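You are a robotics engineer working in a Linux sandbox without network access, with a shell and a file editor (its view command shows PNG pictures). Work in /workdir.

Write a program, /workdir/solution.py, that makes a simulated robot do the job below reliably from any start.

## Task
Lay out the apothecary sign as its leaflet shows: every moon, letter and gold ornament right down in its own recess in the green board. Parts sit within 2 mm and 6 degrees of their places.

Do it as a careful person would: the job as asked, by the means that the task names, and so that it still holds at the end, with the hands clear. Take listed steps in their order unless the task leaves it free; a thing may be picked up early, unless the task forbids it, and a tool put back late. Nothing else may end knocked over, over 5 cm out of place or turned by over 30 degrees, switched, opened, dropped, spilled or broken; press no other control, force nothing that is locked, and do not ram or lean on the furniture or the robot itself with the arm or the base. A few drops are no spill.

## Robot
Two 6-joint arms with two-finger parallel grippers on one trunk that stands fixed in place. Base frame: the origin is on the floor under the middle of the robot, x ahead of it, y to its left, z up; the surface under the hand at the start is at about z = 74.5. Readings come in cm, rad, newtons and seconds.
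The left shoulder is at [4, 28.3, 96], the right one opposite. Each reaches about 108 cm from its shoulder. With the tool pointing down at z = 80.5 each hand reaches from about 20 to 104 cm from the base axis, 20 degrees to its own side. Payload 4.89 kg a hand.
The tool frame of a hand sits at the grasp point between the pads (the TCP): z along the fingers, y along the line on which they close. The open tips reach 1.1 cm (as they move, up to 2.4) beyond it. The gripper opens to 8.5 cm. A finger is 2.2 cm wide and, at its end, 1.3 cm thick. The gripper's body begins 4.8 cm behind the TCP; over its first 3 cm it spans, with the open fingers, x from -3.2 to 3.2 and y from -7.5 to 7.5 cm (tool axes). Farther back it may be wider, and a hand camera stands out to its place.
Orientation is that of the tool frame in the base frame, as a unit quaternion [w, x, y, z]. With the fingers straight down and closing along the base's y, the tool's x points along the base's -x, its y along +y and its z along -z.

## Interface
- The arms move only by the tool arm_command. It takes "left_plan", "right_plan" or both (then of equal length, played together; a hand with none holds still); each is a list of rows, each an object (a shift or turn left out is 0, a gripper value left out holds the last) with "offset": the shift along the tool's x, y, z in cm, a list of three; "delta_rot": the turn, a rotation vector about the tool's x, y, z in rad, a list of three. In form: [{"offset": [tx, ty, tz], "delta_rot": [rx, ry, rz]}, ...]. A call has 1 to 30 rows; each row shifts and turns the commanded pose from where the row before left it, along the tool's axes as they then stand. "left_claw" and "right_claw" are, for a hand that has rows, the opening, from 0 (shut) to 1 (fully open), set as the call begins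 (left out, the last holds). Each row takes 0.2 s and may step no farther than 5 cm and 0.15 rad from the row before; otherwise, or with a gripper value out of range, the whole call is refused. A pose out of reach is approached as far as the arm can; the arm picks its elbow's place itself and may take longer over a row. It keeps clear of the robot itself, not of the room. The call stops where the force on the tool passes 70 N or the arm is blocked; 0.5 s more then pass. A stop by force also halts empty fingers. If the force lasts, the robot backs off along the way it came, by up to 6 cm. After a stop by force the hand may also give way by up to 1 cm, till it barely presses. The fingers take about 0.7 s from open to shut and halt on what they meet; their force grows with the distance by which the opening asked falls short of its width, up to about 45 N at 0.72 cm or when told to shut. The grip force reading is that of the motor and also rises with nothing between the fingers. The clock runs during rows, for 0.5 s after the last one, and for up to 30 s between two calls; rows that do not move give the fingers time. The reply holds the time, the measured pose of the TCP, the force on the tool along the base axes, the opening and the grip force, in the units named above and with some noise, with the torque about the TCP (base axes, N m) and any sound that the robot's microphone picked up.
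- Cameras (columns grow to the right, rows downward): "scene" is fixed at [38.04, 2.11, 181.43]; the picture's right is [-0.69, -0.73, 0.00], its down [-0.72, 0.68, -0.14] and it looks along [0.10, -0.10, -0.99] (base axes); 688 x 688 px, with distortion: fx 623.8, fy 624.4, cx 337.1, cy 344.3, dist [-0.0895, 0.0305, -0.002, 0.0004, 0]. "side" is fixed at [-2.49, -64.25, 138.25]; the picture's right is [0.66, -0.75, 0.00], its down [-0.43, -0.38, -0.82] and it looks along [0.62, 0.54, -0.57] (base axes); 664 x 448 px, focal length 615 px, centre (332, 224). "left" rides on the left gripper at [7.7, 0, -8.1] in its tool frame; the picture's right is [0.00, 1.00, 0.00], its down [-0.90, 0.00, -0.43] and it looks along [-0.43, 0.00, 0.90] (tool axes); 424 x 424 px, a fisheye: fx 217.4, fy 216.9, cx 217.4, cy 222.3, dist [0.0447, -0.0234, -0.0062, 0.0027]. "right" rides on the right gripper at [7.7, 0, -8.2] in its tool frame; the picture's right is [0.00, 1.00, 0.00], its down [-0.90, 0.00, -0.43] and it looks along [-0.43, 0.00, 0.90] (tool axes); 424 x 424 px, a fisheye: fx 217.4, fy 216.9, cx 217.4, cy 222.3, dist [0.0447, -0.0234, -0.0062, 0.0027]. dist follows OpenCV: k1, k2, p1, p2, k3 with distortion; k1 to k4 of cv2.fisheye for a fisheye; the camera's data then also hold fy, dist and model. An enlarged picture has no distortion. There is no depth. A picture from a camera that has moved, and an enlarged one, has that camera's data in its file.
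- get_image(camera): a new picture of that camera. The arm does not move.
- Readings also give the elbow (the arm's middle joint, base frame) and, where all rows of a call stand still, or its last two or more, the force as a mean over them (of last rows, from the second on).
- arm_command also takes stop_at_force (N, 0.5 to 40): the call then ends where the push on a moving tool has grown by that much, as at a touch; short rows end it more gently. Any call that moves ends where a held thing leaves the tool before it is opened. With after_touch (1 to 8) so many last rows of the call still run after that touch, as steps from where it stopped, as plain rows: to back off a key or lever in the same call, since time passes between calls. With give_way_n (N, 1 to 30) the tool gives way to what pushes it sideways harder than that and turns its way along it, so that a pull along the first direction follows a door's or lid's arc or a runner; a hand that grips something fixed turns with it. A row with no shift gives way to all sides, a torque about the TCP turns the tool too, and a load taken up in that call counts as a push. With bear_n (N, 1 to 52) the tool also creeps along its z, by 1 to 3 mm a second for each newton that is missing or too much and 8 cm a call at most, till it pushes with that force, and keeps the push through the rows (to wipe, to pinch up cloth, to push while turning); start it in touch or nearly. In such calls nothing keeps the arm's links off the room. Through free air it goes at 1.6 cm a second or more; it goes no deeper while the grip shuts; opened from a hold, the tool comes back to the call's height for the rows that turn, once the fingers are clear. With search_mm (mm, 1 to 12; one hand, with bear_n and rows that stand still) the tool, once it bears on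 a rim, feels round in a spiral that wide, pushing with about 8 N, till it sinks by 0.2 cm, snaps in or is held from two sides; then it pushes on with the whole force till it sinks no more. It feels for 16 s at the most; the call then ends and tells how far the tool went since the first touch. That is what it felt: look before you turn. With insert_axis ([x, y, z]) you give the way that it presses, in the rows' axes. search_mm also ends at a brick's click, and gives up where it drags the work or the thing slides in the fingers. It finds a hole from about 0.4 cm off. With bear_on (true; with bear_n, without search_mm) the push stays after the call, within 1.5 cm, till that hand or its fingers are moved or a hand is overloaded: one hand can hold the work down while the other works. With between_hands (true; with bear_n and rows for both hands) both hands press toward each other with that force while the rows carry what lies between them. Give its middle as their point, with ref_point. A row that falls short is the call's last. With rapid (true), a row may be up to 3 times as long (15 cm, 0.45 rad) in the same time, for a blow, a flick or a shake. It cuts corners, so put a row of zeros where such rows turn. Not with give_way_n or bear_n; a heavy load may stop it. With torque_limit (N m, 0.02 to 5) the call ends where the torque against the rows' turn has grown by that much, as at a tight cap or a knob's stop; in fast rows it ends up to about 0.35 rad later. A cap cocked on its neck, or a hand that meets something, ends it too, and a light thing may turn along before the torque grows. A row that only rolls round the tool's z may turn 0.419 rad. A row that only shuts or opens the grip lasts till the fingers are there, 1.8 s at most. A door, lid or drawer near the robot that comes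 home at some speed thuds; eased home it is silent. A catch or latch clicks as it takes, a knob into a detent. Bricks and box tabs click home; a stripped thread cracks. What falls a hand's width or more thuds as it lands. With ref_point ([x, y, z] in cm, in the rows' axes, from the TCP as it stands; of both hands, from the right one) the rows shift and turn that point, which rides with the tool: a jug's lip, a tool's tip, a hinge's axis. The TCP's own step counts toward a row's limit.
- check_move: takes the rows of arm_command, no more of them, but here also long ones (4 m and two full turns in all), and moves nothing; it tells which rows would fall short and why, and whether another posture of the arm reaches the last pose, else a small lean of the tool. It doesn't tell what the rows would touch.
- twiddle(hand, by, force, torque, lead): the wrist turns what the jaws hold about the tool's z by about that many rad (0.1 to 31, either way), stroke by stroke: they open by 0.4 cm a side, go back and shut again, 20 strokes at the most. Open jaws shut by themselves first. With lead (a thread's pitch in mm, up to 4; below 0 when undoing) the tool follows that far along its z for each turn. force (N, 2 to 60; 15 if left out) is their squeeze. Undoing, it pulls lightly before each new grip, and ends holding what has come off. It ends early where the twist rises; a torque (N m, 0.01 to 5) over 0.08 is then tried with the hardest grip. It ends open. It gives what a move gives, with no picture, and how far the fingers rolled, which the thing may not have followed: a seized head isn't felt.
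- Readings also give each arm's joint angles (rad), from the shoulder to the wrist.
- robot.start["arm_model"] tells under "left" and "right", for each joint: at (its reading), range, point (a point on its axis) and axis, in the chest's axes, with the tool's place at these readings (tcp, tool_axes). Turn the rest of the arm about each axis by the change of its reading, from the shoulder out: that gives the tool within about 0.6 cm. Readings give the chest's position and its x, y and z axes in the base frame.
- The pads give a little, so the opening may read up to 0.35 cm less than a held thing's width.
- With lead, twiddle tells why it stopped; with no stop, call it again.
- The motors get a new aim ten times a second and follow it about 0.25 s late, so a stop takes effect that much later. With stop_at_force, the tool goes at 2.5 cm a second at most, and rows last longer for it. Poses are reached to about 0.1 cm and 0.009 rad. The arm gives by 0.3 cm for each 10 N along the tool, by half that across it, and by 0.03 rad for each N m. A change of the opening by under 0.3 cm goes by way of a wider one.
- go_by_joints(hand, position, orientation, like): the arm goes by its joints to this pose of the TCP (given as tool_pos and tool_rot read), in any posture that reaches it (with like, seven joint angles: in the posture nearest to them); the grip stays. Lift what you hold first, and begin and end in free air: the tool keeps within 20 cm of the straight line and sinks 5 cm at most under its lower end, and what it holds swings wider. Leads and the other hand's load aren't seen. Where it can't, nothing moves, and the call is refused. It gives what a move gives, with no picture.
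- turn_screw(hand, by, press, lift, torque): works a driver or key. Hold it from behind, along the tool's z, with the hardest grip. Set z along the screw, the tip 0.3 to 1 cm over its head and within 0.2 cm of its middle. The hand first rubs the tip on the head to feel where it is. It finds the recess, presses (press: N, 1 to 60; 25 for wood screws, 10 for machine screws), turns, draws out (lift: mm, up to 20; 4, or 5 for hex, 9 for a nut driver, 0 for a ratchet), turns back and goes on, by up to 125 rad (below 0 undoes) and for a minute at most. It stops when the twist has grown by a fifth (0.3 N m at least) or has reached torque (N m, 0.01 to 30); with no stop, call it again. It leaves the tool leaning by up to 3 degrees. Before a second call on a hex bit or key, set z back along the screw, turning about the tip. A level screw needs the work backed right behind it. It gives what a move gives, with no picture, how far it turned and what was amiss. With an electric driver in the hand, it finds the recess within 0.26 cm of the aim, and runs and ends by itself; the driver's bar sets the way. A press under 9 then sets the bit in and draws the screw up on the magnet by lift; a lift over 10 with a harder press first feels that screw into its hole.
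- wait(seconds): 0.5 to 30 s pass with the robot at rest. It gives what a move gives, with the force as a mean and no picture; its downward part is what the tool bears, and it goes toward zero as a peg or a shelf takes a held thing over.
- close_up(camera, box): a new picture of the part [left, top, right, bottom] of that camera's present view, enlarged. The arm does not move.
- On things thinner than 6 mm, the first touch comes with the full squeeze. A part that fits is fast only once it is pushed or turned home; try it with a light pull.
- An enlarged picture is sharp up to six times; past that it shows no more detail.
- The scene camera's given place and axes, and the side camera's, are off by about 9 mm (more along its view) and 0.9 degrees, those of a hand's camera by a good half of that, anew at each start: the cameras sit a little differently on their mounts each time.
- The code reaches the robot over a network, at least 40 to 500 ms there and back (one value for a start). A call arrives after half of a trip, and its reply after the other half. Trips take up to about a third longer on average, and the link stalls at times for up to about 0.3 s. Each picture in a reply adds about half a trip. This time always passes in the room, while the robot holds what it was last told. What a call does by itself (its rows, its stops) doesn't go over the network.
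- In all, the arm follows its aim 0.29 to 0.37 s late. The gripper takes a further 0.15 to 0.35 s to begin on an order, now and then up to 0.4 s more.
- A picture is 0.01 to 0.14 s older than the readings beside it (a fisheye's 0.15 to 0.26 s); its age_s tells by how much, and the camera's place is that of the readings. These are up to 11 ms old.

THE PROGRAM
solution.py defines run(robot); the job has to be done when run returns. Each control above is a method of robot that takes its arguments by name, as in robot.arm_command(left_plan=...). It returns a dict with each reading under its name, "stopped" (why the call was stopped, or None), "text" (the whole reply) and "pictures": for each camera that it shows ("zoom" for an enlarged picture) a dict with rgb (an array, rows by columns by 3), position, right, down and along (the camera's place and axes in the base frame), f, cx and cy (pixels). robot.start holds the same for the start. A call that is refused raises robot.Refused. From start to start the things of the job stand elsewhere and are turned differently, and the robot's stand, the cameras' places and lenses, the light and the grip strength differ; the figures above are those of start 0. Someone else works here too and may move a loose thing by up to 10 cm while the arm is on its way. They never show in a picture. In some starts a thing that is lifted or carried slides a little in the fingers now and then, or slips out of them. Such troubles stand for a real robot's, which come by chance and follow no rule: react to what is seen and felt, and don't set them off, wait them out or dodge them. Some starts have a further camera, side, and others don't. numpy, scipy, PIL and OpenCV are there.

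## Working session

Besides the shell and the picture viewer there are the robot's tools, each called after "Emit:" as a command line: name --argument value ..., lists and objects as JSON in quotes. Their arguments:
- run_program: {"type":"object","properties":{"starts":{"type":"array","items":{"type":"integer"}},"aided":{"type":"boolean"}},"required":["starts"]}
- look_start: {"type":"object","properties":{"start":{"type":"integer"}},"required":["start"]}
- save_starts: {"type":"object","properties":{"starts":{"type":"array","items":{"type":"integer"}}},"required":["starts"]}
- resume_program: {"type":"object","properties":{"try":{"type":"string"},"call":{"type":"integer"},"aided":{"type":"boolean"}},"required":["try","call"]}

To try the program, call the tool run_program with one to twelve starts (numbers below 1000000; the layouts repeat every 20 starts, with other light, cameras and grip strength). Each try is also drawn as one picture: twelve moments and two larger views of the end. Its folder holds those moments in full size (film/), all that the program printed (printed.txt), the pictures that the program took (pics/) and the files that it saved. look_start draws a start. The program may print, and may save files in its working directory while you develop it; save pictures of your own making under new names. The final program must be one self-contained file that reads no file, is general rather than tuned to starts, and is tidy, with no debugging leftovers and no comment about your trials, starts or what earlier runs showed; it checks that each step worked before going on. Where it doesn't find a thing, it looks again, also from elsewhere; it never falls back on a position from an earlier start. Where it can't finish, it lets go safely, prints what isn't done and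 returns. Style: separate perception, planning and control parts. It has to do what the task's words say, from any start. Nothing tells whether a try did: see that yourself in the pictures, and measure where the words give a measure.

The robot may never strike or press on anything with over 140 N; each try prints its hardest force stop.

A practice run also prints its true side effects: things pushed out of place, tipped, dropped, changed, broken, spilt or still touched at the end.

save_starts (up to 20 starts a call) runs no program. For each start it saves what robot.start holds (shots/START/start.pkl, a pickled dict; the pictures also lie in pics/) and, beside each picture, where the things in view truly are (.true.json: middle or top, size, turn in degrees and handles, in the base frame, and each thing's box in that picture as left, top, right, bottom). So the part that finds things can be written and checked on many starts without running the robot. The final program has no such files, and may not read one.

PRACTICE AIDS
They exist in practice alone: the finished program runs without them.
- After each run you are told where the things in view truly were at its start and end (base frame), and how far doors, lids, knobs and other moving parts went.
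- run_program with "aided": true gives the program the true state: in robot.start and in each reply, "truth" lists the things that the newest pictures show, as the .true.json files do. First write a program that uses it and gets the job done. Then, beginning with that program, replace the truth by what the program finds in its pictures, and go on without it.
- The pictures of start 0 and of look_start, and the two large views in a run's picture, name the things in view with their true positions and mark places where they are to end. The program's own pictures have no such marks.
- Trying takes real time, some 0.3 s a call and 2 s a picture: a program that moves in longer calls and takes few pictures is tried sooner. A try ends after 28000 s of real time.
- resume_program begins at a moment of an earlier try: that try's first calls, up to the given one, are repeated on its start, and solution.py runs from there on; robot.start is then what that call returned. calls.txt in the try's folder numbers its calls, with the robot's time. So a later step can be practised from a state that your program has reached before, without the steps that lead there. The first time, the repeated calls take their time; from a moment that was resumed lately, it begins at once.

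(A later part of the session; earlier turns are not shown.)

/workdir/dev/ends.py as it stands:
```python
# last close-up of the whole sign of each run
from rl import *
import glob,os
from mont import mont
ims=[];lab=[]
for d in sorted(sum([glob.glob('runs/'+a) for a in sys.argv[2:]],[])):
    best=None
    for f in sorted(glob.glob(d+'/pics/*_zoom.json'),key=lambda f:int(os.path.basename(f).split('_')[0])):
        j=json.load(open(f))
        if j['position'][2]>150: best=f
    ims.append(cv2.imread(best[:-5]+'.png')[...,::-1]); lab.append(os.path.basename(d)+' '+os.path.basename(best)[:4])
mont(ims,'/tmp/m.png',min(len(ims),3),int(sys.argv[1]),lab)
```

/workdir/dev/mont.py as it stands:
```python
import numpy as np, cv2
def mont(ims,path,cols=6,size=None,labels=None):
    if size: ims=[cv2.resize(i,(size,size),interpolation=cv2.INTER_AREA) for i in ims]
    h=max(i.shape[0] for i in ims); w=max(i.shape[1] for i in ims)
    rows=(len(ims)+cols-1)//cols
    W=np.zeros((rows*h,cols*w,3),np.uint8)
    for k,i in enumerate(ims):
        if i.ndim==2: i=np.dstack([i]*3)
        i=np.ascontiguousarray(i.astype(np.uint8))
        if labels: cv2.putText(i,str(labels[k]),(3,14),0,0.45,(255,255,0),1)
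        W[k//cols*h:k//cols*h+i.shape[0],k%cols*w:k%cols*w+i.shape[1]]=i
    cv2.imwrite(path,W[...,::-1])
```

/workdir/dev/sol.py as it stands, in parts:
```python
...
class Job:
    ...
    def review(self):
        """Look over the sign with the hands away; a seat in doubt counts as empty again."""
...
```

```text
truly, at the start (base frame, cm): recessed sign board middle [58.0, 9.7, 75.2], turned -92.0 degrees; full moon middle [41.0, 46.2, 75.1], turned -81.0 degrees; gibbous moon middle [47.6, -22.3, 75.1], turned -29.0 degrees; half moon middle [68.9, -24.9, 75.1], turned -89.0 degrees; thick crescent moon middle [44.1, 32.1, 75.1], turned 120.0 degrees; crescent moon middle [54.6, -17.4, 75.1], turned -129.0 degrees; thin crescent moon middle [46.3, 38.2, 75.1], turned -3.0 degrees; sign letter a middle [70.4, 47.5, 75.1], turned 111.0 degrees; sign letter f middle [53.8, 34.8, 75.1], turned 77.0 degrees; sign letter a middle [46.4, -31.3, 75.1], turned 132.0 degrees; sign letter e middle [51.5, 45.5, 75.1], turned 126.0 degrees; sign letter r middle [40.9, 39.3, 75.1], turned -133.0 degrees; sign letter i middle [75.7, -29.9, 75.1], turned -174.0 degrees; sign letter e middle [65.2, -14.7, 75.1], turned -32.0 degrees; sign letter s middle [41.5, -16.7, 75.1], turned -111.0 degrees; gold scroll middle [59.5, -27.6, 75.2], turned -136.0 degrees
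truly, at the end (base frame, cm): recessed sign board middle [58.0, 9.7, 75.2], turned -92.0 degrees; full moon middle [51.7, 22.9, 75.7], turned 154.0 degrees; gibbous moon middle [52.1, 18.1, 75.7], turned -93.0 degrees; half moon middle [52.2, 12.8, 75.7], turned -92.0 degrees; thick crescent moon middle [52.0, 7.7, 75.7], turned -92.0 degrees; crescent moon middle [51.6, 2.5, 75.7], turned -93.0 degrees; thin crescent moon middle [50.9, -2.7, 75.7], turned -93.0 degrees; sign letter a middle [57.7, 16.2, 75.7], turned -91.0 degrees; sign letter f middle [57.9, 19.4, 75.7], turned -92.0 degrees; sign letter a middle [62.3, 9.5, 75.7], turned -91.0 degrees; sign letter e middle [57.6, 12.9, 75.7], turned -92.0 degrees; sign letter r middle [57.5, 9.4, 75.7], turned -92.0 degrees; sign letter i middle [57.4, 6.6, 75.7], turned -93.0 degrees; sign letter e middle [57.4, 3.8, 75.7], turned -92.0 degrees; sign letter s middle [57.2, -0.1, 75.7], turned -92.0 degrees; gold scroll middle [63.9, 19.3, 75.8], turned -93.0 degrees
 (62.34 9.49 75.16 y-91.6 t0.3) d [0.2 0.1 0.4] l 0.92
[411]   seated
[413] find_board (58.07 9.58 76.18 y-92.1 t0.0) q0.70
[413] leaflet (78.33 -1.00 74.52 y-90.7 t0.0)
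[414] review (58.03 9.64 75.62 y-92.1 t0.0) [] 0.95/0.4 0.96/0.3 0.96/0.3 0.93/0.3 0.94/0.9 0.95/0.5 0.94/0.5 0.93/0.7 0.92/0.2 0.90/0.2 0.94/0.2 0.92/1.0 0.90/0.5 0.72/1.3 0.74/1.2 0.69/1.2 0.93/0.1
The sign is laid out.
cpu 51
....................................................................................................................................................................................................................................................................................................................................................................................................................................................................................................................................................................................................................................................................................................................................................................................................................................................................................................................................................................................................................................................................................................................................................................................................................................................................................................................................................................................................................................................................................................................................................................................................................................................................................................................................................................................................................................................................................................................................................................................................................................................................................................................................................................................

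start 112: the program ran to its end; ended at 990 s after 507 calls; force stops 0; side effects: none; picture: runs/033_start112/film.png
truly, at the start (base frame, cm): recessed sign board middle [66.2, 7.5, 75.2], turned -90.0 degrees; full moon middle [50.6, 48.1, 75.1], turned 114.0 degrees; gibbous moon middle [62.3, -25.6, 75.1], turned -38.0 degrees; half moon middle [53.2, -23.5, 75.1], turned -160.0 degrees; thick crescent moon middle [52.5, 30.8, 75.1], turned -179.0 degrees; crescent moon middle [59.4, -18.2, 75.1], turned -157.0 degrees; thin crescent moon middle [60.5, 34.8, 75.1], turned -93.0 degrees; sign letter a middle [65.8, 43.7, 75.1], turned 180.0 degrees; sign letter f middle [61.4, 29.5, 75.1], turned -90.0 degrees; sign letter a middle [52.7, -30.5, 75.1], turned -174.0 degrees; sign letter e middle [56.4, 42.2, 75.1], turned -80.0 degrees; sign letter r middle [53.5, 36.7, 75.1], turned -164.0 degrees; sign letter i middle [78.7, -23.9, 75.1], turned -18.0 degrees; sign letter e middle [65.8, -19.3, 75.1], turned -16.0 degrees; sign letter s middle [53.2, -13.9, 75.1], turned 94.0 degrees; gold scroll middle [78.7, -16.7, 75.2], turned -77.0 degrees
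truly, at the end (base frame, cm): recessed sign board middle [66.1, 7.5, 75.2], turned -90.0 degrees; full moon middle [59.4, 20.5, 75.7], turned -9.0 degrees; gibbous moon middle [60.0, 15.7, 75.7], turned -91.0 degrees; half moon middle [60.2, 10.6, 75.7], turned -90.0 degrees; thick crescent moon middle [60.1, 5.3, 75.7], turned -91.0 degrees; crescent moon middle [59.9, 0.1, 75.7], turned -90.0 degrees; thin crescent moon middle [59.4, -5.0, 75.7], turned -91.0 degrees; sign letter a middle [65.6, 14.1, 75.7], turned -90.0 degrees; sign letter f middle [65.6, 17.2, 75.7], turned -90.0 degrees; sign letter a middle [70.4, 7.5, 75.7], turned -91.0 degrees; sign letter e middle [65.6, 10.6, 75.7], turned -90.0 degrees; sign letter r middle [65.6, 7.3, 75.7], turned -90.0 degrees; sign letter i middle [65.6, 4.4, 75.7], turned -90.0 degrees; sign letter e middle [65.7, 1.6, 75.7], turned -90.0 degrees; sign letter s middle [65.6, -2.3, 75.7], turned -90.0 degrees; gold scroll middle [71.6, 17.3, 75.8], turned -89.0 degrees
 [0.3 -0.3 -0.5] l 0.79
[503]   touch 0.2 [0.1 0.2 0.6]
[504]   seated
[506] find_board (66.40 7.56 76.34 y-90.2 t0.0) q0.75
[506] leaflet (88.00 6.67 74.49 y-91.7 t0.0)
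[507] review (66.19 7.57 75.59 y-90.2 t0.0) [] 0.95/0.7 0.96/0.6 0.96/0.5 0.92/0.7 0.93/0.8 0.94/0.5 0.93/0.6 0.94/0.7 0.92/0.6 0.91/0.4 0.94/0.2 0.91/0.4 0.91/0.7 0.94/0.2 0.53/2.8 0.72/1.9 0.77/0.8
The sign is laid out.
cpu 59
....................................................................................................................................................................................................................................................................................................................................................................................................................................................................................................................................................................................................................................................................................................................................................................................................................................................................................................................................................................................................................................................................................................................................................................................................................................................................................................................................................................................................................................................................................................................................................................................................................................................................................................................................................................................................................................................................................................................................................................................................................................................................................................................................................................................

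start 113: the program ran to its end; ended at 1043 s after 523 calls; force stops 0; side effects: none; picture: runs/033_start113/film.png
truly, at the start (base frame, cm): recessed sign board middle [60.8, 3.3, 75.2], turned -90.0 degrees; full moon middle [41.5, 43.2, 75.1], turned -2.0 degrees; gibbous moon middle [51.2, -31.4, 75.1], turned 62.0 degrees; half moon middle [64.8, -37.0, 75.1], turned 114.0 degrees; thick crescent moon middle [40.7, 32.8, 75.1], turned 146.0 degrees; crescent moon middle [54.1, -23.2, 75.1], turned 173.0 degrees; thin crescent moon middle [54.9, 31.3, 75.1], turned -143.0 degrees; sign letter a middle [62.2, 41.1, 75.1], turned -105.0 degrees; sign letter f middle [50.7, 25.7, 75.1], turned -98.0 degrees; sign letter a middle [44.4, -39.0, 75.1], turned -178.0 degrees; sign letter e middle [49.0, 41.6, 75.1], turned -177.0 degrees; sign letter r middle [45.4, 24.8, 75.1], turned 0.0 degrees; sign letter i middle [63.2, -20.5, 75.1], turned -140.0 degrees; sign letter e middle [47.1, -25.1, 75.1], turned -112.0 degrees; sign letter s middle [41.1, -17.3, 75.1], turned -68.0 degrees; gold scroll middle [70.1, -24.0, 75.2], turned 102.0 degrees
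truly, at the end (base frame, cm): recessed sign board middle [60.7, 3.2, 75.2], turned -90.0 degrees; full moon middle [54.2, 16.2, 75.7], turned -124.0 degrees; gibbous moon middle [54.6, 11.3, 75.7], turned -89.0 degrees; half moon middle [54.8, 6.2, 75.7], turned -89.0 degrees; thick crescent moon middle [54.7, 1.0, 75.7], turned -91.0 degrees; crescent moon middle [54.4, -4.2, 75.7], turned -90.0 degrees; thin crescent moon middle [53.8, -9.4, 75.7], turned -89.0 degrees; sign letter a middle [60.3, 9.7, 75.7], turned -92.0 degrees; sign letter f middle [60.3, 12.9, 75.7], turned -90.0 degrees; sign letter a middle [65.0, 3.1, 75.7], turned -90.0 degrees; sign letter e middle [60.2, 6.3, 75.7], turned -90.0 degrees; sign letter r middle [60.3, 2.9, 75.7], turned -90.0 degrees; sign letter i middle [60.2, 0.0, 75.7], turned -90.0 degrees; sign letter e middle [60.2, -2.8, 75.7], turned -90.0 degrees; sign letter s middle [60.1, -6.7, 75.7], turned -90.0 degrees; gold scroll middle [66.3, 13.0, 75.8], turned -91.0 degrees
 (64.92 3.14 75.16 y-90.2 t1.2) d [-0.5 0.3 0.3] l 0.89
[520]   seated
[522] find_board (60.66 3.19 75.97 y-90.7 t0.0) q0.80
[522] leaflet (78.00 0.33 74.53 y-88.8 t0.0)
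[523] review (60.68 3.15 75.63 y-90.7 t0.0) [] 0.95/1.1 0.97/0.5 0.97/0.3 0.92/1.1 0.93/0.8 0.95/0.9 0.95/0.4 0.94/0.3 0.95/0.4 0.92/0.5 0.96/0.3 0.94/0.5 0.93/0.3 0.91/0.2 0.88/0.7 0.91/0.2 0.94/1.0
The sign is laid out.
cpu 87
....................................................................................................................................................................................................................................................................................................................................................................................................................................................................................................................................................................................................................................................................................................................................................................................................................................................................................................................................................................................................................................................................................................................................................................................................................................................................................................................................................................................................................................................................................................................................................................................................................................................................................................................................................................................................................................................................................................................................................................................................................................................................................................................................................................................

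start 115: the program ran to its end; ended at 1146 s after 564 calls; force stops 0; side effects: none; picture: runs/033_start115/film.png
truly, at the start (base frame, cm): recessed sign board middle [51.2, 7.5, 75.2], turned -90.0 degrees; full moon middle [39.6, 42.7, 75.1], turned 89.0 degrees; gibbous moon middle [40.8, -19.4, 75.1], turned -69.0 degrees; half moon middle [40.8, -30.1, 75.1], turned -55.0 degrees; thick crescent moon middle [34.6, 29.9, 75.1], turned 53.0 degrees; crescent moon middle [57.2, -14.1, 75.1], turned -73.0 degrees; thin crescent moon middle [52.3, 32.9, 75.1], turned 157.0 degrees; sign letter a middle [53.0, 46.2, 75.1], turned -13.0 degrees; sign letter f middle [47.3, 30.0, 75.1], turned -66.0 degrees; sign letter a middle [33.7, -30.2, 75.1], turned 47.0 degrees; sign letter e middle [51.8, 38.5, 75.1], turned 83.0 degrees; sign letter r middle [41.0, 36.4, 75.1], turned 19.0 degrees; sign letter i middle [55.9, -29.9, 75.1], turned 114.0 degrees; sign letter e middle [54.5, -22.2, 75.1], turned -50.0 degrees; sign letter s middle [33.6, -18.7, 75.1], turned -120.0 degrees; gold scroll middle [73.1, -18.2, 75.2], turned 48.0 degrees
truly, at the end (base frame, cm): recessed sign board middle [51.2, 7.5, 75.2], turned -90.0 degrees; full moon middle [44.5, 20.5, 75.7], turned -62.0 degrees; gibbous moon middle [45.0, 15.8, 75.7], turned -90.0 degrees; half moon middle [45.3, 10.5, 75.7], turned -90.0 degrees; thick crescent moon middle [45.2, 5.3, 75.7], turned -90.0 degrees; crescent moon middle [45.1, 0.1, 75.7], turned -90.0 degrees; thin crescent moon middle [44.5, -5.1, 75.7], turned -90.0 degrees; sign letter a middle [50.7, 14.0, 75.7], turned -89.0 degrees; sign letter f middle [50.7, 17.2, 75.7], turned -90.0 degrees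; sign letter a middle [55.6, 7.5, 75.7], turned -89.0 degrees; sign letter e middle [50.7, 10.6, 75.7], turned -90.0 degrees; sign letter r middle [50.7, 7.3, 75.7], turned -90.0 degrees; sign letter i middle [50.7, 4.4, 75.7], turned -90.0 degrees; sign letter e middle [50.8, 1.6, 75.7], turned -89.0 degrees; sign letter s middle [50.7, -2.3, 75.7], turned -90.0 degrees; gold scroll middle [56.7, 17.3, 75.8], turned -91.0 degrees
(55.57 7.64 75.11 y-89.5 t0.5) d [0.3 1.1 -0.0] l 0.92
[561]   seated
[563] find_board (51.26 7.59 75.76 y-90.3 t0.0) q0.85
[563] leaflet (69.33 14.00 74.51 y-90.7 t0.0)
[564] review (51.24 7.55 75.61 y-90.2 t0.0) [] 0.95/0.3 0.95/0.6 0.96/0.4 0.89/0.3 0.91/0.5 0.92/1.0 0.93/0.4 0.94/0.3 0.95/0.3 0.92/0.5 0.94/0.2 0.93/0.2 0.94/0.3 0.90/0.4 0.89/0.2 0.90/0.3 0.95/0.3
The sign is laid out.
cpu 99
.............................................................................................................................................................................................................................................................................................................................................................................................................................................................................................................................................................................................................................................................................................................................................................................................................................................................................................................................................................................................................................................................................................................................................................................................................................................................................................................................................................................................................................................................................................................................................................................................................................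.......................................................................................................................................................................................................................................................................................................................................................................................................................................................................................................................................................

start 116: the program ran to its end; ended at 1293 s after 603 calls; force stops 0; side effects: none; picture: runs/033_start116/film.png
truly, at the start (base frame, cm): recessed sign board middle [58.4, 7.8, 75.2], turned -87.0 degrees; full moon middle [41.9, 48.6, 75.1], turned -145.0 degrees; gibbous moon middle [45.3, -20.6, 75.1], turned -180.0 degrees; half moon middle [51.9, -30.1, 75.1], turned -129.0 degrees; thick crescent moon middle [42.4, 33.9, 75.1], turned -81.0 degrees; crescent moon middle [53.5, -21.0, 75.1], turned 98.0 degrees; thin crescent moon middle [45.9, 38.2, 75.1], turned 104.0 degrees; sign letter a middle [67.4, 41.2, 75.1], turned -115.0 degrees; sign letter f middle [53.1, 30.9, 75.1], turned -34.0 degrees; sign letter a middle [57.9, -15.1, 75.1], turned -169.0 degrees; sign letter e middle [52.3, 42.7, 75.1], turned -168.0 degrees; sign letter r middle [39.4, 39.7, 75.1], turned -22.0 degrees; sign letter i middle [80.3, -22.5, 75.1], turned 91.0 degrees; sign letter e middle [63.1, -23.9, 75.1], turned -78.0 degrees; sign letter s middle [39.1, -11.1, 75.1], turned 47.0 degrees; gold scroll middle [61.0, -30.9, 75.2], turned 148.0 degrees
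truly, at the end (base frame, cm): recessed sign board middle [58.3, 7.7, 75.2], turned -87.0 degrees; full moon middle [51.1, 20.4, 75.7], turned 95.0 degrees; gibbous moon middle [51.7, 15.7, 75.7], turned -88.0 degrees; half moon middle [52.2, 10.5, 75.7], turned -88.0 degrees; thick crescent moon middle [52.4, 5.2, 75.7], turned -88.0 degrees; crescent moon middle [52.4, 0.1, 75.7], turned -88.0 degrees; thin crescent moon middle [52.0, -5.1, 75.7], turned -87.0 degrees; sign letter a middle [57.5, 14.2, 75.7], turned -89.0 degrees; sign letter f middle [57.4, 17.3, 75.7], turned -87.0 degrees; sign letter a middle [62.6, 7.9, 75.7], turned -87.0 degrees; sign letter e middle [57.7, 10.8, 75.7], turned -88.0 degrees; sign letter r middle [57.8, 7.5, 75.7], turned -88.0 degrees; sign letter i middle [57.9, 4.7, 75.7], turned -88.0 degrees; sign letter e middle [58.0, 1.8, 75.7], turned -87.0 degrees; sign letter s middle [58.2, -2.1, 75.7], turned -87.0 degrees; gold scroll middle [63.3, 17.8, 75.8], turned -88.0 degrees
(62.58 7.81 75.15 y-87.3 t1.5) d [-0.2 -0.7 0.2] l 0.86
[600]   seated
[602] find_board (58.38 7.61 76.27 y-87.4 t0.0) q0.81
[602] leaflet (77.33 1.00 74.53 y-85.9 t0.0)
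[603] review (58.30 7.69 75.63 y-87.4 t0.0) [] 0.94/0.4 0.95/0.2 0.96/0.8 0.92/0.4 0.92/0.7 0.94/0.6 0.93/0.2 0.91/0.7 0.95/0.5 0.91/0.4 0.89/0.8 0.69/1.3 0.77/1.4 0.70/0.6 0.93/0.5 0.94/0.2 0.94/0.7
The sign is laid out.
cpu 79
....................................................................................................................................................................................................................................................................................................................................................................................................................................................................................................................................................................................................................................................................................................................................................................................................................................................................................................................................................................................................................................................................................................................................................................................................................................................................................................................................................................................................................................................................................................................................................................................................................................................................................................................................................................................................................................................................................................................................................................................................................................................................................................................................................................................

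start 117: the program ran to its end; ended at 872 s after 441 calls; force stops 0; side effects: none; picture: runs/033_start117/film.png
truly, at the start (base frame, cm): recessed sign board middle [63.7, 6.8, 75.2], turned -92.0 degrees; full moon middle [43.3, 44.3, 75.1], turned 157.0 degrees; gibbous moon middle [50.7, -21.7, 75.1], turned 107.0 degrees; half moon middle [50.3, -31.5, 75.1], turned 30.0 degrees; thick crescent moon middle [50.5, 31.9, 75.1], turned -97.0 degrees; crescent moon middle [60.6, -15.8, 75.1], turned -154.0 degrees; thin crescent moon middle [57.0, 34.1, 75.1], turned -120.0 degrees; sign letter a middle [71.4, 42.8, 75.1], turned 97.0 degrees; sign letter f middle [64.4, 32.8, 75.1], turned 92.0 degrees; sign letter a middle [44.2, -26.5, 75.1], turned 146.0 degrees; sign letter e middle [54.7, 43.0, 75.1], turned -31.0 degrees; sign letter r middle [46.8, 37.7, 75.1], turned -31.0 degrees; sign letter i middle [65.5, -31.7, 75.1], turned -28.0 degrees; sign letter e middle [65.4, -25.2, 75.1], turned 109.0 degrees; sign letter s middle [48.8, -15.3, 75.1], turned -122.0 degrees; gold scroll middle [69.2, -17.2, 75.2], turned -17.0 degrees
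truly, at the end (base frame, cm): recessed sign board middle [63.6, 6.8, 75.2], turned -92.0 degrees; full moon middle [57.5, 20.1, 75.7], turned 33.0 degrees; gibbous moon middle [57.8, 15.3, 75.7], turned -92.0 degrees; half moon middle [57.8, 10.0, 75.7], turned -93.0 degrees; thick crescent moon middle [57.6, 4.8, 75.7], turned -93.0 degrees; crescent moon middle [57.1, -0.3, 75.7], turned -93.0 degrees; thin crescent moon middle [56.3, -5.4, 75.7], turned -93.0 degrees; sign letter a middle [63.4, 13.3, 75.7], turned -93.0 degrees; sign letter f middle [63.5, 16.6, 75.7], turned -92.0 degrees; sign letter a middle [67.9, 6.7, 75.7], turned -93.0 degrees; sign letter e middle [63.2, 10.0, 75.7], turned -92.0 degrees; sign letter r middle [63.1, 6.6, 75.7], turned -93.0 degrees; sign letter i middle [63.0, 3.8, 75.7], turned 87.0 degrees; sign letter e middle [62.8, 1.0, 75.7], turned -93.0 degrees; sign letter s middle [62.7, -2.9, 75.7], turned -92.0 degrees; gold scroll middle [69.6, 16.5, 75.8], turned -92.0 degrees
(67.94 6.62 75.13 y-93.0 t2.1) d [-0.1 0.2 -0.1] l 0.87
[438]   seated
[440] find_board (63.71 6.79 76.04 y-92.9 t0.0) q0.80
[440] leaflet (82.00 5.00 74.54 y-86.9 t0.0)
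[441] review (63.66 6.81 75.64 y-92.8 t0.0) [] 0.94/0.2 0.94/0.3 0.89/0.7 0.89/0.6 0.91/0.4 0.94/0.7 0.94/0.1 0.91/0.8 0.91/0.3 0.94/0.2 0.91/0.9 0.92/0.7 0.92/0.5 0.90/0.7 0.91/0.2 0.95/0.7 0.93/0.9
The sign is laid out.
cpu 54
....................................................................................................................................................................................................................................................................................................................................................................................................................................................................................................................................................................................................................................................................................................................................................................................................................................................................................................................................................................................................................................................................................................................................................................................................................................................................................................................................................................................................................................................................................................................................................................................................................................................................................................................................................................................................................................................................................................................................................................................................................................................................................................................................................................................

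start 118: the program ran to its end; ended at 1134 s after 512 calls; force stops 0; side effects: none; picture: runs/033_start118/film.png
truly, at the start (base frame, cm): recessed sign board middle [61.2, -7.5, 75.2], turned -90.0 degrees; full moon middle [48.7, 27.2, 75.1], turned -88.0 degrees; gibbous moon middle [49.4, -33.0, 75.1], turned -77.0 degrees; half moon middle [51.0, -42.7, 75.1], turned 153.0 degrees; thick crescent moon middle [46.4, 13.5, 75.1], turned -85.0 degrees; crescent moon middle [68.3, -34.9, 75.1], turned -24.0 degrees; thin crescent moon middle [63.6, 24.0, 75.1], turned 95.0 degrees; sign letter a middle [53.9, 21.0, 75.1], turned -130.0 degrees; sign letter f middle [62.6, 17.8, 75.1], turned -88.0 degrees; sign letter a middle [44.4, -44.2, 75.1], turned 128.0 degrees; sign letter e middle [57.1, 30.4, 75.1], turned 85.0 degrees; sign letter r middle [47.3, 21.3, 75.1], turned 118.0 degrees; sign letter i middle [71.1, -41.7, 75.1], turned 44.0 degrees; sign letter e middle [60.2, -42.2, 75.1], turned -120.0 degrees; sign letter s middle [43.6, -25.9, 75.1], turned -75.0 degrees; gold scroll middle [76.3, -33.5, 75.2], turned 165.0 degrees
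truly, at the end (base frame, cm): recessed sign board middle [61.2, -7.5, 75.2], turned -90.0 degrees; full moon middle [54.5, 5.5, 75.7], turned -120.0 degrees; gibbous moon middle [55.0, 0.7, 75.7], turned -89.0 degrees; half moon middle [55.3, -4.6, 75.7], turned -90.0 degrees; thick crescent moon middle [55.2, -9.7, 75.7], turned -90.0 degrees; crescent moon middle [55.0, -14.9, 75.7], turned -91.0 degrees; thin crescent moon middle [54.4, -20.0, 75.7], turned -90.0 degrees; sign letter a middle [60.7, -1.0, 75.7], turned -89.0 degrees; sign letter f middle [60.7, 2.2, 75.7], turned -89.0 degrees; sign letter a middle [65.5, -7.5, 75.7], turned -91.0 degrees; sign letter e middle [60.7, -4.4, 75.7], turned -90.0 degrees; sign letter r middle [60.7, -7.7, 75.7], turned -90.0 degrees; sign letter i middle [60.7, -10.6, 75.7], turned 90.0 degrees; sign letter e middle [60.7, -13.4, 75.7], turned -90.0 degrees; sign letter s middle [60.7, -17.3, 75.7], turned -90.0 degrees; gold scroll middle [66.7, 2.3, 75.8], turned -90.0 degrees
58 -7.49 75.06 y-90.9 t1.4) d [0.4 -0.2 -0.5] l 0.92
[509]   seated
[511] find_board (61.28 -7.40 75.83 y-90.2 t0.0) q0.86
[511] leaflet (83.67 -6.00 74.50 y-90.7 t0.0)
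[512] review (61.24 -7.46 75.60 y-90.2 t0.0) [] 0.94/0.5 0.94/0.3 0.93/0.1 0.86/1.0 0.89/0.3 0.91/1.0 0.92/0.6 0.93/0.5 0.95/0.3 0.93/0.5 0.93/0.7 0.95/0.2 0.94/0.7 0.88/0.3 0.87/0.6 0.89/0.5 0.93/0.2
The sign is laid out.
cpu 61
....................................................................................................................................................................................................................................................................................................................................................................................................................................................................................................................................................................................................................................................................................................................................................................................................................................................................................................................................................................................................................................................................................................................................................................................................................................................................................................................................................................................................................................................................................................................................................................................................................................................................................................................................................................................................................................................................................................................................................................................................................................................................................................................................................................................
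```

```bash
cd /workdir; python3 dev/ends.py 360 '033_*'; cat > dev/brief.sh <<'EOF'
python3 dev/odd.py "$1" | grep -v 'GRIP z\|  lower\|  touch -\?0\.[0-9]\|  board (\|  measure \|  tumbled\|  pale\|  changes\|free_spot\|PUT DOWN\|NOT SEATED\|MEASURE FAILED\|  LOST\|^cpu\|laid out\|review.*\[\] \|  hold ' | awk '/PLAN/&&!/ASIDE/{next} /EXAMINE True/{next} {print}' | sed 's/stopped in row.*the held thing left the tool[^(]*/slip /' | cut -c1-170
EOF
chmod +x dev/brief.sh; dev/brief.sh '033_*'
```

```text
== runs/033_start100
[43] SURVEY 17 [('scroll', 0.74)]
[413] review (61.22 -7.46 75.66 y-90.3 t0.0) ['thick crescent', 'letter A'] min l 0.90 max d 1.1
== runs/033_start104
[16] calib [0.07 0.31 0.02] [ 0.07 -0.76 -0.18] (56.19 2.50 75.64 y-90.2 t0.0) 0.058
[253]   PICK FAILED w 4.33
[257]   LOCATE True right letter I (70.02 -29.42 74.49 y45.3 t0.0) -> (69.26 -20.70 74.49 y46.7 t0.0)
[442] review (56.29 2.49 75.59 y-90.1 t0.0) ['letter A'] min l 0.90 max d 1.2
== runs/033_start106
[187]   STOP slip (47.77 -13.47 80.32 y-31.0 t0.3)
[211]   LOCATE True right letter S (45.64 -19.61 74.50 y172.9 t0.0) -> (47.78 -19.17 75.63 y-176.8 t87.0)
[211] PLAN letter S (47.78 -19.17 75.63 y-176.8 t87.0) right g(1.99 0.14 0.75 y4.0 t87.0) w3.31 o4.91 m0.59 s-3.98 ASIDE
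[479] review (50.04 4.91 75.60 y-91.4 t0.0) ['thick crescent', 'letter A'] min l 0.88 max d 1.1
== runs/033_start108
[72] PLAN gibbous moon (34.68 -30.25 74.56 y-81.2 t0.0) right g(-0.00 0.62 2.82 y90.0 t17.2) w3.30 o4.30 m0.24 s-4.23 ASIDE
[179]   EXAMINE False right crescent [53.22 -5.89 74.56] (53.22 -5.89 74.56 y-90.3 t0.0)
[196]   LOCATE True right crescent (53.22 -5.89 74.56 y-90.3 t0.0) -> (48.78 -6.01 75.65 y-92.1 t0.3)
[334] PLAN letter R (35.91 41.72 74.56 y142.4 t0.0) left g(-0.10 -0.05 2.89 y-90.0 t17.2) w2.40 o3.39 m0.28 s-4.17 ASIDE
[406] PLAN letter A (36.62 -38.91 74.56 y57.7 t0.0) right g(0.62 0.00 2.82 y0.0 t17.2) w3.30 o4.30 m0.40 s-4.09 ASIDE
[412]   PICK FAILED w 4.28
[416]   LOCATE True right letter A (36.62 -38.91 74.56 y57.7 t0.0) -> (45.55 -41.08 74.56 y60.9 t0.0)
[516] review (53.70 1.42 75.66 y-90.3 t0.0) ['letter A'] min l 0.88 max d 1.1
== runs/033_start110
[31] calib [ 0.3   0.01 -0.89] [-0.25  0.24  0.37] (61.23 7.46 75.57 y-90.2 t0.0) 0.066
[67]   PICK FAILED w 3.2
[71]   LOCATE True right half moon (57.47 -28.34 74.52 y-108.8 t0.0) -> (64.18 -32.62 74.52 y-109.7 t0.0)
[478] review (61.15 7.28 75.62 y-90.4 t0.0) ['letter A'] min l 0.66 max d 1.1
== runs/033_start111
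[407] review (58.03 9.64 75.62 y-92.1 t0.0) ['letter A'] min l 0.70 max d 1.3
== runs/033_start112
[94]   SLID hold (0.13 0.04 -2.69 y-30.0 t0.1) l0.29 d [3.0 0.4] 0.0 w 4.34 31.4
[94]   INSERT FAILED
[252]   STOP slip (71.47 -4.67 80.19 y43.1 t0.5)
[258]   LOCATE True right letter I (74.44 -12.24 74.49 y-137.2 t0.0) -> (74.04 -13.74 74.49 y21.0 t0.0)
[335]   INSERT FAILED
[388]   STOP slip (53.16 -29.76 80.06 y-63.6 t0.0)
[425]   MOVE MISSED (75.86 7.86 78.72 y86.4 t0.2) (75.86 7.85 78.80 y86.3 t0.3)
[425]   INSERT FAILED
== runs/033_start113
[176]   PICK FAILED w 2.76
[180]   LOCATE True left thick crescent (40.74 32.81 74.53 y146.6 t0.0) -> (41.79 25.35 74.53 y138.3 t0.0)
[180] PLAN thick crescent (41.79 25.35 74.53 y138.3 t0.0) left g(0.75 0.00 2.75 y180.0 t0.0) w4.28 o5.20 m0.03 s-4.57 ASIDE
[303]   STOP slip (57.91 1.85 80.27 y-75.7 t0.3)
[323]   EXAMINE False left letter R [54.04  9.   74.53] (54.04 9.00 74.53 y-75.4 t0.0)
[340]   LOCATE True left letter R (54.04 9.00 74.53 y-75.4 t0.0) -> (52.11 12.54 76.03 y-42.9 t19.6)
[340] PLAN letter R (52.11 12.54 76.03 y-42.9 t19.6) left g(0.56 0.00 2.75 y180.0 t19.6) w3.30 o4.90 m0.70 s-4.31 ASIDE
[486]   STOP slip (62.73 30.27 80.34 y3.8 t0.1)
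[492]   LOCATE True left right gold scroll (63.07 29.62 74.53 y37.9 t0.0) -> (64.11 29.09 74.53 y46.4 t0.0)
[516] review (60.68 3.15 75.63 y-90.7 t0.0) ['letter A'] min l 0.88 max d 1.1
== runs/033_start115
[43] SURVEY 17 [('scroll', 0.72)]
[149] PLAN thick crescent (34.59 30.03 74.51 y53.0 t0.0) left g(-0.10 -0.66 2.92 y-90.0 t17.2) w1.72 o2.68 m0.33 s-4.16 ASIDE
[155]   PICK FAILED w 2.66
[157]   LOCATE True left thick crescent (34.59 30.03 74.51 y53.0 t0.0) -> (39.70 31.99 74.51 y53.0 t0.0)
[203]   STOP slip (54.81 11.85 80.22 y-20.7 t0.3)
[223]   EXAMINE False left letter A [55.44 19.97 74.51] (55.44 19.97 74.51 y-90.4 t0.0)
[240]   LOCATE True left letter A (55.44 19.97 74.51 y-90.4 t0.0) -> (54.96 16.60 75.59 y-28.0 t0.7)
[365] PLAN letter A (33.74 -30.15 74.51 y47.3 t0.0) right g(0.62 0.00 2.82 y0.0 t17.2) w3.30 o4.30 m0.40 s-4.07 ASIDE
[397] PLAN gold crest (71.71 42.53 74.51 y13.8 t0.0) left g(-1.15 0.18 2.62 y-4.0 t17.2) w4.80 o5.24 m-0.13 s-5.59 ASIDE
[420]   SLID hold (-0.13 -0.03 -2.95 y3.6 t0.1) l0.84 d [-1.9 0.6] -0.4 w 4.62 25.3
[420]   INSERT FAILED
[434]   STOP slip (62.03 41.75 80.28 y85.4 t0.3)
[440]   LOCATE True left gold crest (69.95 41.72 74.51 y-90.5 t0.0) -> (68.48 41.93 74.51 y-94.9 t0.0)
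[446]   STOP slip (61.34 29.24 80.36 y82.9 t0.2)
[464]   LOCATE True left gold crest (65.26 36.29 74.51 y-93.0 t0.0) -> (65.48 37.54 74.50 y-97.2 t1.7)
[468]   wipe (67.26 39.25 78.34 y53.1 t0.3) [-2.3 -1.9 6.1]
[469] DRAG gold crest (65.48 37.54 74.50 y-97.2 t0.0) -> (67.24 39.31 74.50 y-97.2 t0.0)
[472] PLAN gold crest (67.29 39.33 74.51 y-97.3 t0.0) left g(-1.45 0.19 2.62 y-4.0 t17.2) w4.81 o5.58 m-0.47 s-6.44 ASIDE
[557] review (51.24 7.55 75.61 y-90.2 t0.0) ['letter A'] min l 0.89 max d 1.0
== runs/033_start116
[51]   STOP slip (57.29 9.90 79.98 y2.2 t0.5)
[72]   LOCATE True left half moon (56.28 1.92 74.53 y-87.8 t0.0) -> (55.93 -0.90 75.61 y-98.9 t0.3)
[192]   INSERT FAILED
[258]   PICK FAILED w 2.68
[260]   LOCATE True left thick crescent (42.41 33.90 74.53 y-81.2 t0.0) -> (48.16 29.46 74.53 y-68.3 t0.0)
[413]   INSERT FAILED
[588] review (58.30 7.69 75.63 y-87.4 t0.0) ['thick crescent', 'letter A', 'letter A'] min l 0.69 max d 1.3
== runs/033_start117
[140]   PICK FAILED w 2.33
[144]   LOCATE True right crescent (60.61 -15.86 74.54 y-154.1 t0.0) -> (53.64 -17.43 74.54 y-156.5 t0.0)
[164]   touch -1.0 [-0.3 -0.3 3.1]
[429] review (63.66 6.81 75.64 y-92.8 t0.0) ['half moon', 'letter A'] min l 0.89 max d 0.9
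== runs/033_start118
[182]   PICK FAILED w 4.07
[186]   LOCATE True right letter S (43.64 -25.84 74.50 y-74.9 t0.0) -> (47.35 -32.11 74.50 y-67.0 t0.0)
[280]   SLID hold (-0.18 0.05 -2.79 y-178.8 t0.3) l0.55 d [-2.2 0.5] 1.3 w 3.33 25.9
[280]   INSERT FAILED
[342]   INSERT FAILED
[470]   STOP slip (71.58 10.55 79.93 y42.3 t0.3)
[476]   LOCATE True left right gold scroll (71.40 18.89 74.50 y-103.9 t0.0) -> (71.12 20.20 74.50 y-96.5 t0.0)
[505] review (61.24 -7.46 75.60 y-90.2 t0.0) ['letter A'] min l 0.86 max d 1.0
```

View /tmp/m.png

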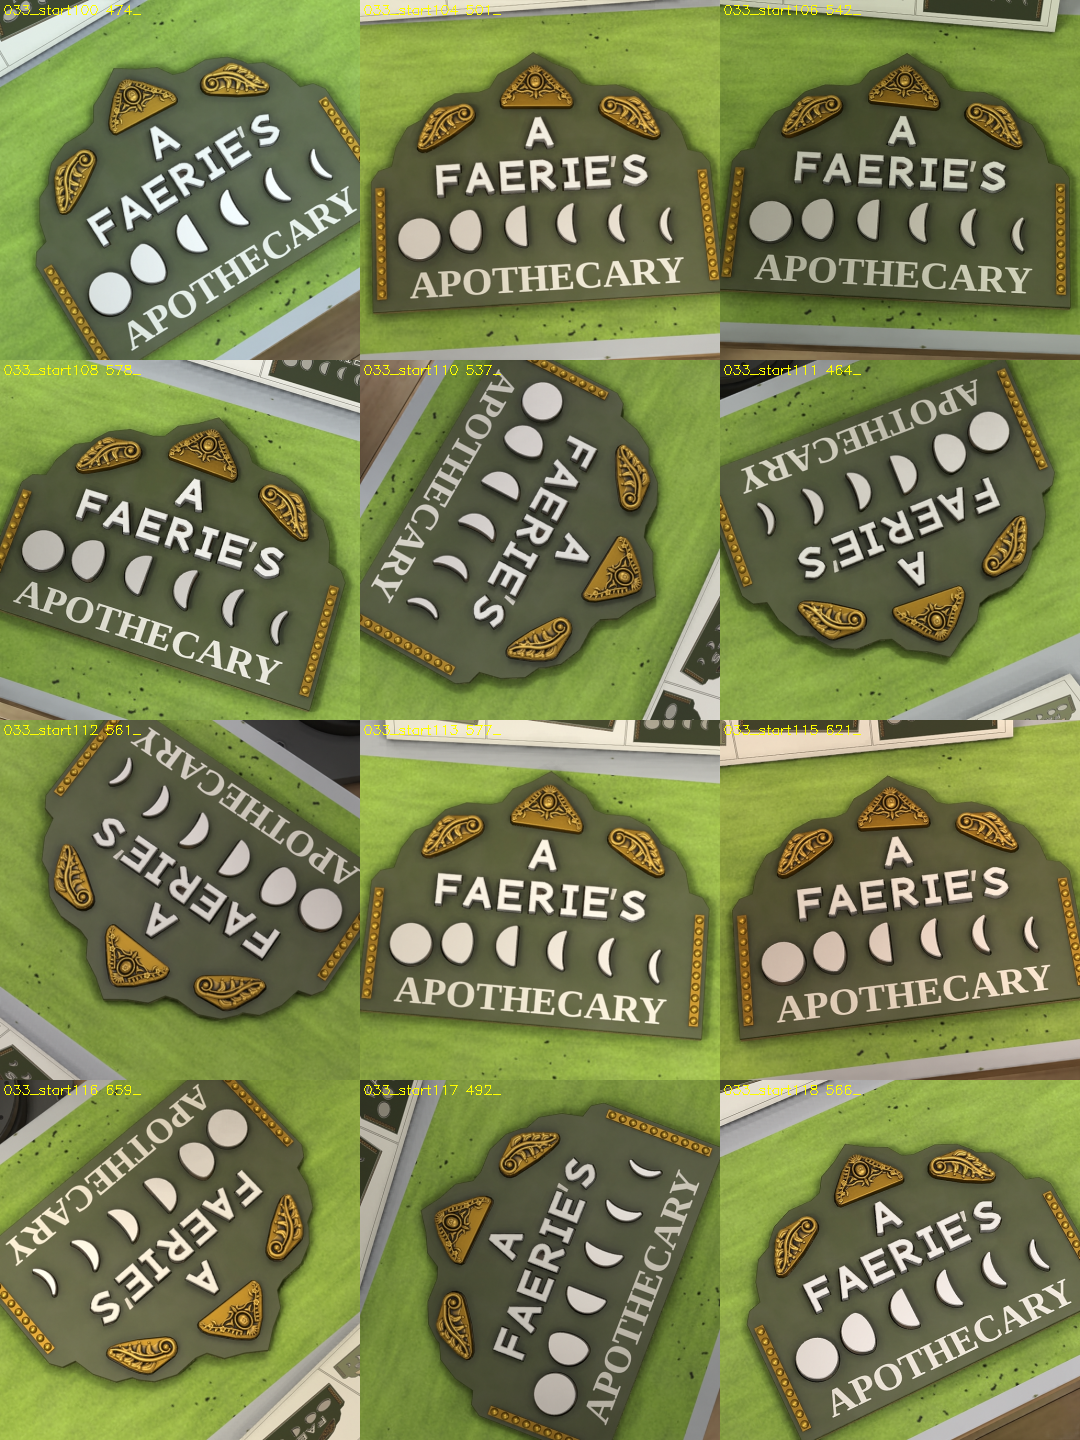

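```bash
cd /workdir && grep -h 'calib' runs/03[23]_*/printed.txt | awk '{print $NF}' | sort -n | tr '\n' ' '; echo; grep 'calib\|find_board' runs/033_start110/printed.txt | head -12| cut -c1-150; grep -n 'def calibrate' -A32 src/30_find.py src/20_see.py | cut -d- -f2- | cut -c1-120; w(){ awk -F'[][]' -v a=$2 -v b=$3 '$2>=a && $2<=b' runs/$1/printed.txt | cut -c1-150; echo; }; w 033_start108 150 180; w 033_start112 410 428;  w 033_start112 300 336 | grep -v ' hold '; w 033_start116 160 193 | grep -v ' hold '; w 033_start116 380 414| grep -v ' hold '; w 033_start118 310 343 | grep -v ' hold '
```

```text
0.015 0.015 0.016 0.018 0.018 0.018 0.018 0.019 0.019 0.019 0.02 0.02 0.02 0.021 0.021 0.021 0.021 0.022 0.022 0.022 0.023 0.023 0.023 0.023 0.023 0.024 0.024 0.025 0.027 0.027 0.028 0.029 0.03 0.031 0.031 0.031 0.032 0.034 0.035 0.058 0.066 
[3] find_board (62.56 8.34 76.08 y-89.6 t0.0) q0.73
[16] find_board (61.43 7.71 75.57 y-90.2 t0.0) q0.78
[16] calib [-0.4   0.23  0.  ] [0.68 0.27 0.01] (61.25 7.49 75.66 y-90.0 t0.0) 0.023
[31] find_board (61.70 7.22 74.72 y-90.0 t0.0) q0.75
[31] calib [ 0.3   0.01 -0.89] [-0.25  0.24  0.37] (61.23 7.46 75.57 y-90.2 t0.0) 0.066
[34] find_board (62.57 8.34 76.08 y-89.6 t0.0) q0.73
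[47] find_board (61.65 7.23 74.69 y-90.0 t0.0) q0.76
[47] calib [ 0.32 -0.02 -0.93] [-0.37  0.2   0.4 ] (61.21 7.47 75.58 y-90.3 t0.0) 0.023
[50] find_board (62.61 8.34 75.92 y-89.6 t0.0) q0.75
[51] find_board (61.16 7.47 75.76 y-90.2 t0.0) q0.73
[477] find_board (61.11 7.30 75.79 y-90.4 t0.0) q0.78
[484] find_board (61.11 7.30 75.79 y-90.4 t0.0) q0.78
src/20_see.py:259:def calibrate(views, board, empty):
260-    """A hand camera's mounting error and the board's pose, from views of the board at several
261-    turns and tilts of the hand; also by how much the worst view disagrees with them."""
262-    model = BoardEdges(empty)
263-    values = np.r_[np.zeros(6), board[:3, 3], yaw_of(board)]
264-
265-    def misses(values, view, points, pixels):
266-        camera = view.reported @ rigid(values[:3], values[3:6])
267-        expected = to_pixels(view.lens, carry(inverse(camera) @ level(*values[6:]), points))
268-        return (expected - pixels).ravel() * view.pixel_size(board[:3, 3])
269-
270-    for reach in (1.0, 0.6, 0.3):
271-        sightings = []
272-        for view in views:
273-            view.pose = view.reported @ rigid(values[:3], values[3:6])
274-            fit = align([view], level(*values[6:]), model, FREE, reach)
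275-            if fit.quality > 0.45:
276-                points = fit.points[::5]
277-                sightings.append((view, points, view.project(carry(fit.pose, points))))
278-        if len(sightings) < 3:
279-            break
280-        values = least_squares(lambda v: np.concatenate([misses(v, *s) for s in sightings]),
281-                               values, loss="soft_l1", f_scale=0.03, x_scale="jac").x
282-    spreads = [np.sqrt(np.mean(misses(values, *sighting) ** 2)) for sighting in sightings]
283-    worst = max(spreads) if len(sightings) == len(views) else np.inf
284-    return rigid(values[:3], values[3:6]), level(*values[6:]), worst
[150]   measure left thin crescent (46.91 -11.02 75.10 y-90.4 t1.5) d [-0.4 0.2 -0.6] l 0.92
[150]   seated
[153] PLAN crescent (40.03 -22.23 74.56 y-90.3 t0.0) right g(-0.14 0.00 2.99 y90.0 t0.0) w1.33 o2.33 m0.76 s-0.24 
[160]   board (53.69 1.48 75.66 y-90.2 t0.0) q0.77 n437 d [-0.6 -0.3]
[163]   LOST
[167]   MEASURE FAILED right crescent (53.22 -5.89 74.56 y-90.3 t0.0) d [0.0 0.0 0.0] l -0.29
[179]   tumbled crescent 6 [53.22 -5.89 76.86] (52.49 -3.15 75.43 y-66.8 t50.5) 0.16 (49.63 -4.81 76.62 y-131.0 t50.1) 0.09 (52.52 -4.35 80.00 y-45.2 
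[179]   pale (53.79 -5.79 73.61 y-96.9 t89.5) 0.49 (53.75 -5.89 73.61 y-97.8 t89.9) 0.49
[179]   EXAMINE False right crescent [53.22 -5.89 74.56] (53.22 -5.89 74.56 y-90.3 t0.0)

[411]   measure right letter A (70.44 7.52 75.04 y-91.2 t0.7) d [-0.2 -0.2 -0.5] l 0.87
[411]   seated
[414] PLAN gold crest (90.67 34.19 74.49 y142.9 t0.0) left g(0.01 0.10 2.90 y176.0 t0.0) w4.80 o5.80 m-0.15 s-3.08 
[421]   board (66.15 7.71 75.59 y-90.5 t0.0) q0.72 n102 d [-0.1 1.1]
[423]   hold (-0.23 0.09 -2.89 y-176.9 t0.2) l0.80 d [-1.8 -0.1] -1.1 w 4.67 26.9
[425]   MOVE MISSED (75.86 7.86 78.72 y86.4 t0.2) (75.86 7.85 78.80 y86.3 t0.3)
[425]   INSERT FAILED
[425]   free_spot (87.65 35.15 77.07 y86.4 t0.2)

[301] PLAN letter E (56.53 42.28 74.49 y-80.2 t0.0) left g(-0.75 0.00 2.88 y0.0 t0.0) w3.30 o4.30 m0.79 s-1.29 
[308]   board (66.20 7.59 75.59 y-90.3 t0.0) q0.66 n243 d [0.7 -0.2]
[313]   lower 12 [-0.7 -0.3] short 0.3 [0.3 1.6 0.1]
[314]   lower 12 [-0.4 -0.4] short 1.8 [0.3 1.1 2.5]
[318]   lower 12 [0.0 -0.2] short -0.2 [-0.4 0.2 1.1]
[319]   lower 12 [-0.1 -0.5] short 1.5 [-0.4 0.8 4.9]
[323]   lower 12 [-0.5 -0.4] short 0.1 [-0.2 -0.7 -0.1]
[324]   lower 12 [0.3 -0.2] short 1.5 [-1.9 -0.7 4.4]
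[328]   lower 12 [-0.1 -0.7] short -0.0 [0.1 0.1 -0.1]
[329]   lower 12 [-0.1 -0.5] short 1.4 [-0.7 0.3 4.3]
[333]   lower 12 [0.3 -0.1] short 0.6 [0.4 -1.4 -0.2]
[334]   lower 12 [0.4 -0.1] short 1.7 [-0.4 0.1 2.4]
[335]   INSERT FAILED
[335]   free_spot (56.54 42.55 77.08 y-90.5 t0.3)

[160] PLAN crescent (53.52 -21.07 74.53 y98.3 t0.0) right g(-0.14 0.00 2.99 y-90.0 t0.0) w1.33 o2.33 m0.76 s-0.57 
[164]   GRIP z-aim 1.9 -> 1.9 w 1.3 [0.0 -0.2 0.0]
[167]   board (58.40 7.83 75.63 y-87.1 t0.0) q0.76 n457 d [-0.2 0.5]
[172]   lower 12 [0.4 0.6] short 1.2 [-2.8 0.8 2.9]
[176]   lower 12 [0.4 0.1] short 0.3 [-0.5 -0.3 2.1]
[180]   lower 12 [-0.8 0.3] short 0.6 [-0.5 -0.0 0.6]
[181]   lower 12 [-1.0 0.4] short 2.1 [-1.2 -0.4 4.3]
[185]   lower 12 [-0.3 -0.2] short 0.3 [-0.1 -0.2 -0.3]
[186]   lower 12 [-0.2 -0.3] short 1.8 [-3.3 0.9 4.2]
[190]   lower 12 [-0.8 0.6] short 1.1 [0.1 0.0 -0.4]
[191]   lower 12 [0.1 0.6] short 2.0 [-2.5 -1.9 5.1]
[192]   INSERT FAILED
[192]   free_spot (53.87 -21.11 77.41 y151.4 t0.4)

[382] PLAN letter R (39.45 39.64 74.53 y-22.6 t0.0) left g(0.00 0.00 2.88 y0.0 t0.0) w3.30 o4.30 m0.76 s-0.34 
[389]   board (58.35 7.78 75.63 y-87.5 t0.0) q0.63 n288 d [-0.3 -0.3]
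[393]   lower 12 [-0.4 0.2] short 1.2 [2.1 1.3 3.8]
[397]   lower 12 [-1.2 0.5] short -0.1 [-0.0 -0.8 0.2]
[398]   lower 12 [-1.0 0.6] short 1.3 [-2.7 -1.6 4.8]
[402]   lower 12 [-1.1 0.4] short -0.5 [-0.1 2.8 1.9]
[403]   lower 12 [-0.8 0.7] short 1.2 [-2.0 -0.2 4.9]
[407]   lower 12 [0.0 0.4] short -0.4 [-0.4 2.4 1.2]
[408]   lower 12 [-0.1 0.4] short 1.3 [0.2 3.4 4.7]
[412]   lower 12 [0.1 0.0] short 2.7 [-5.2 1.3 7.9]
[413]   INSERT FAILED
[413]   free_spot (41.64 39.66 77.16 y-89.7 t0.2)

[310] PLAN letter E (57.12 30.47 74.50 y85.3 t0.0) left g(-0.75 0.00 2.88 y0.0 t0.0) w3.30 o4.30 m0.79 s-1.33 
[317]   board (61.29 -7.45 75.60 y-90.0 t0.0) q0.65 n244 d [0.1 -0.0]
[321]   lower 12 [0.6 -0.1] short 0.2 [-0.3 1.3 -0.1]
[322]   lower 12 [0.1 0.1] short 1.6 [1.0 -0.0 3.7]
[326]   lower 12 [0.1 0.5] short 0.2 [-2.3 0.2 0.2]
[327]   lower 12 [0.1 0.8] short 1.5 [-1.6 0.7 4.1]
[331]   lower 12 [0.1 -0.0] short -0.3 [0.1 -0.1 0.8]
[332]   lower 12 [0.2 -0.1] short 1.4 [-0.8 0.8 4.6]
[336]   lower 12 [0.1 0.2] short 0.1 [0.1 0.2 0.2]
[337]   lower 12 [0.2 0.1] short 1.8 [-0.2 0.0 2.1]
[341]   lower 12 [0.3 -0.3] short -0.2 [0.2 0.0 2.0]
[342]   INSERT FAILED
[342]   free_spot (57.00 28.17 77.05 y-90.3 t0.3)
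```

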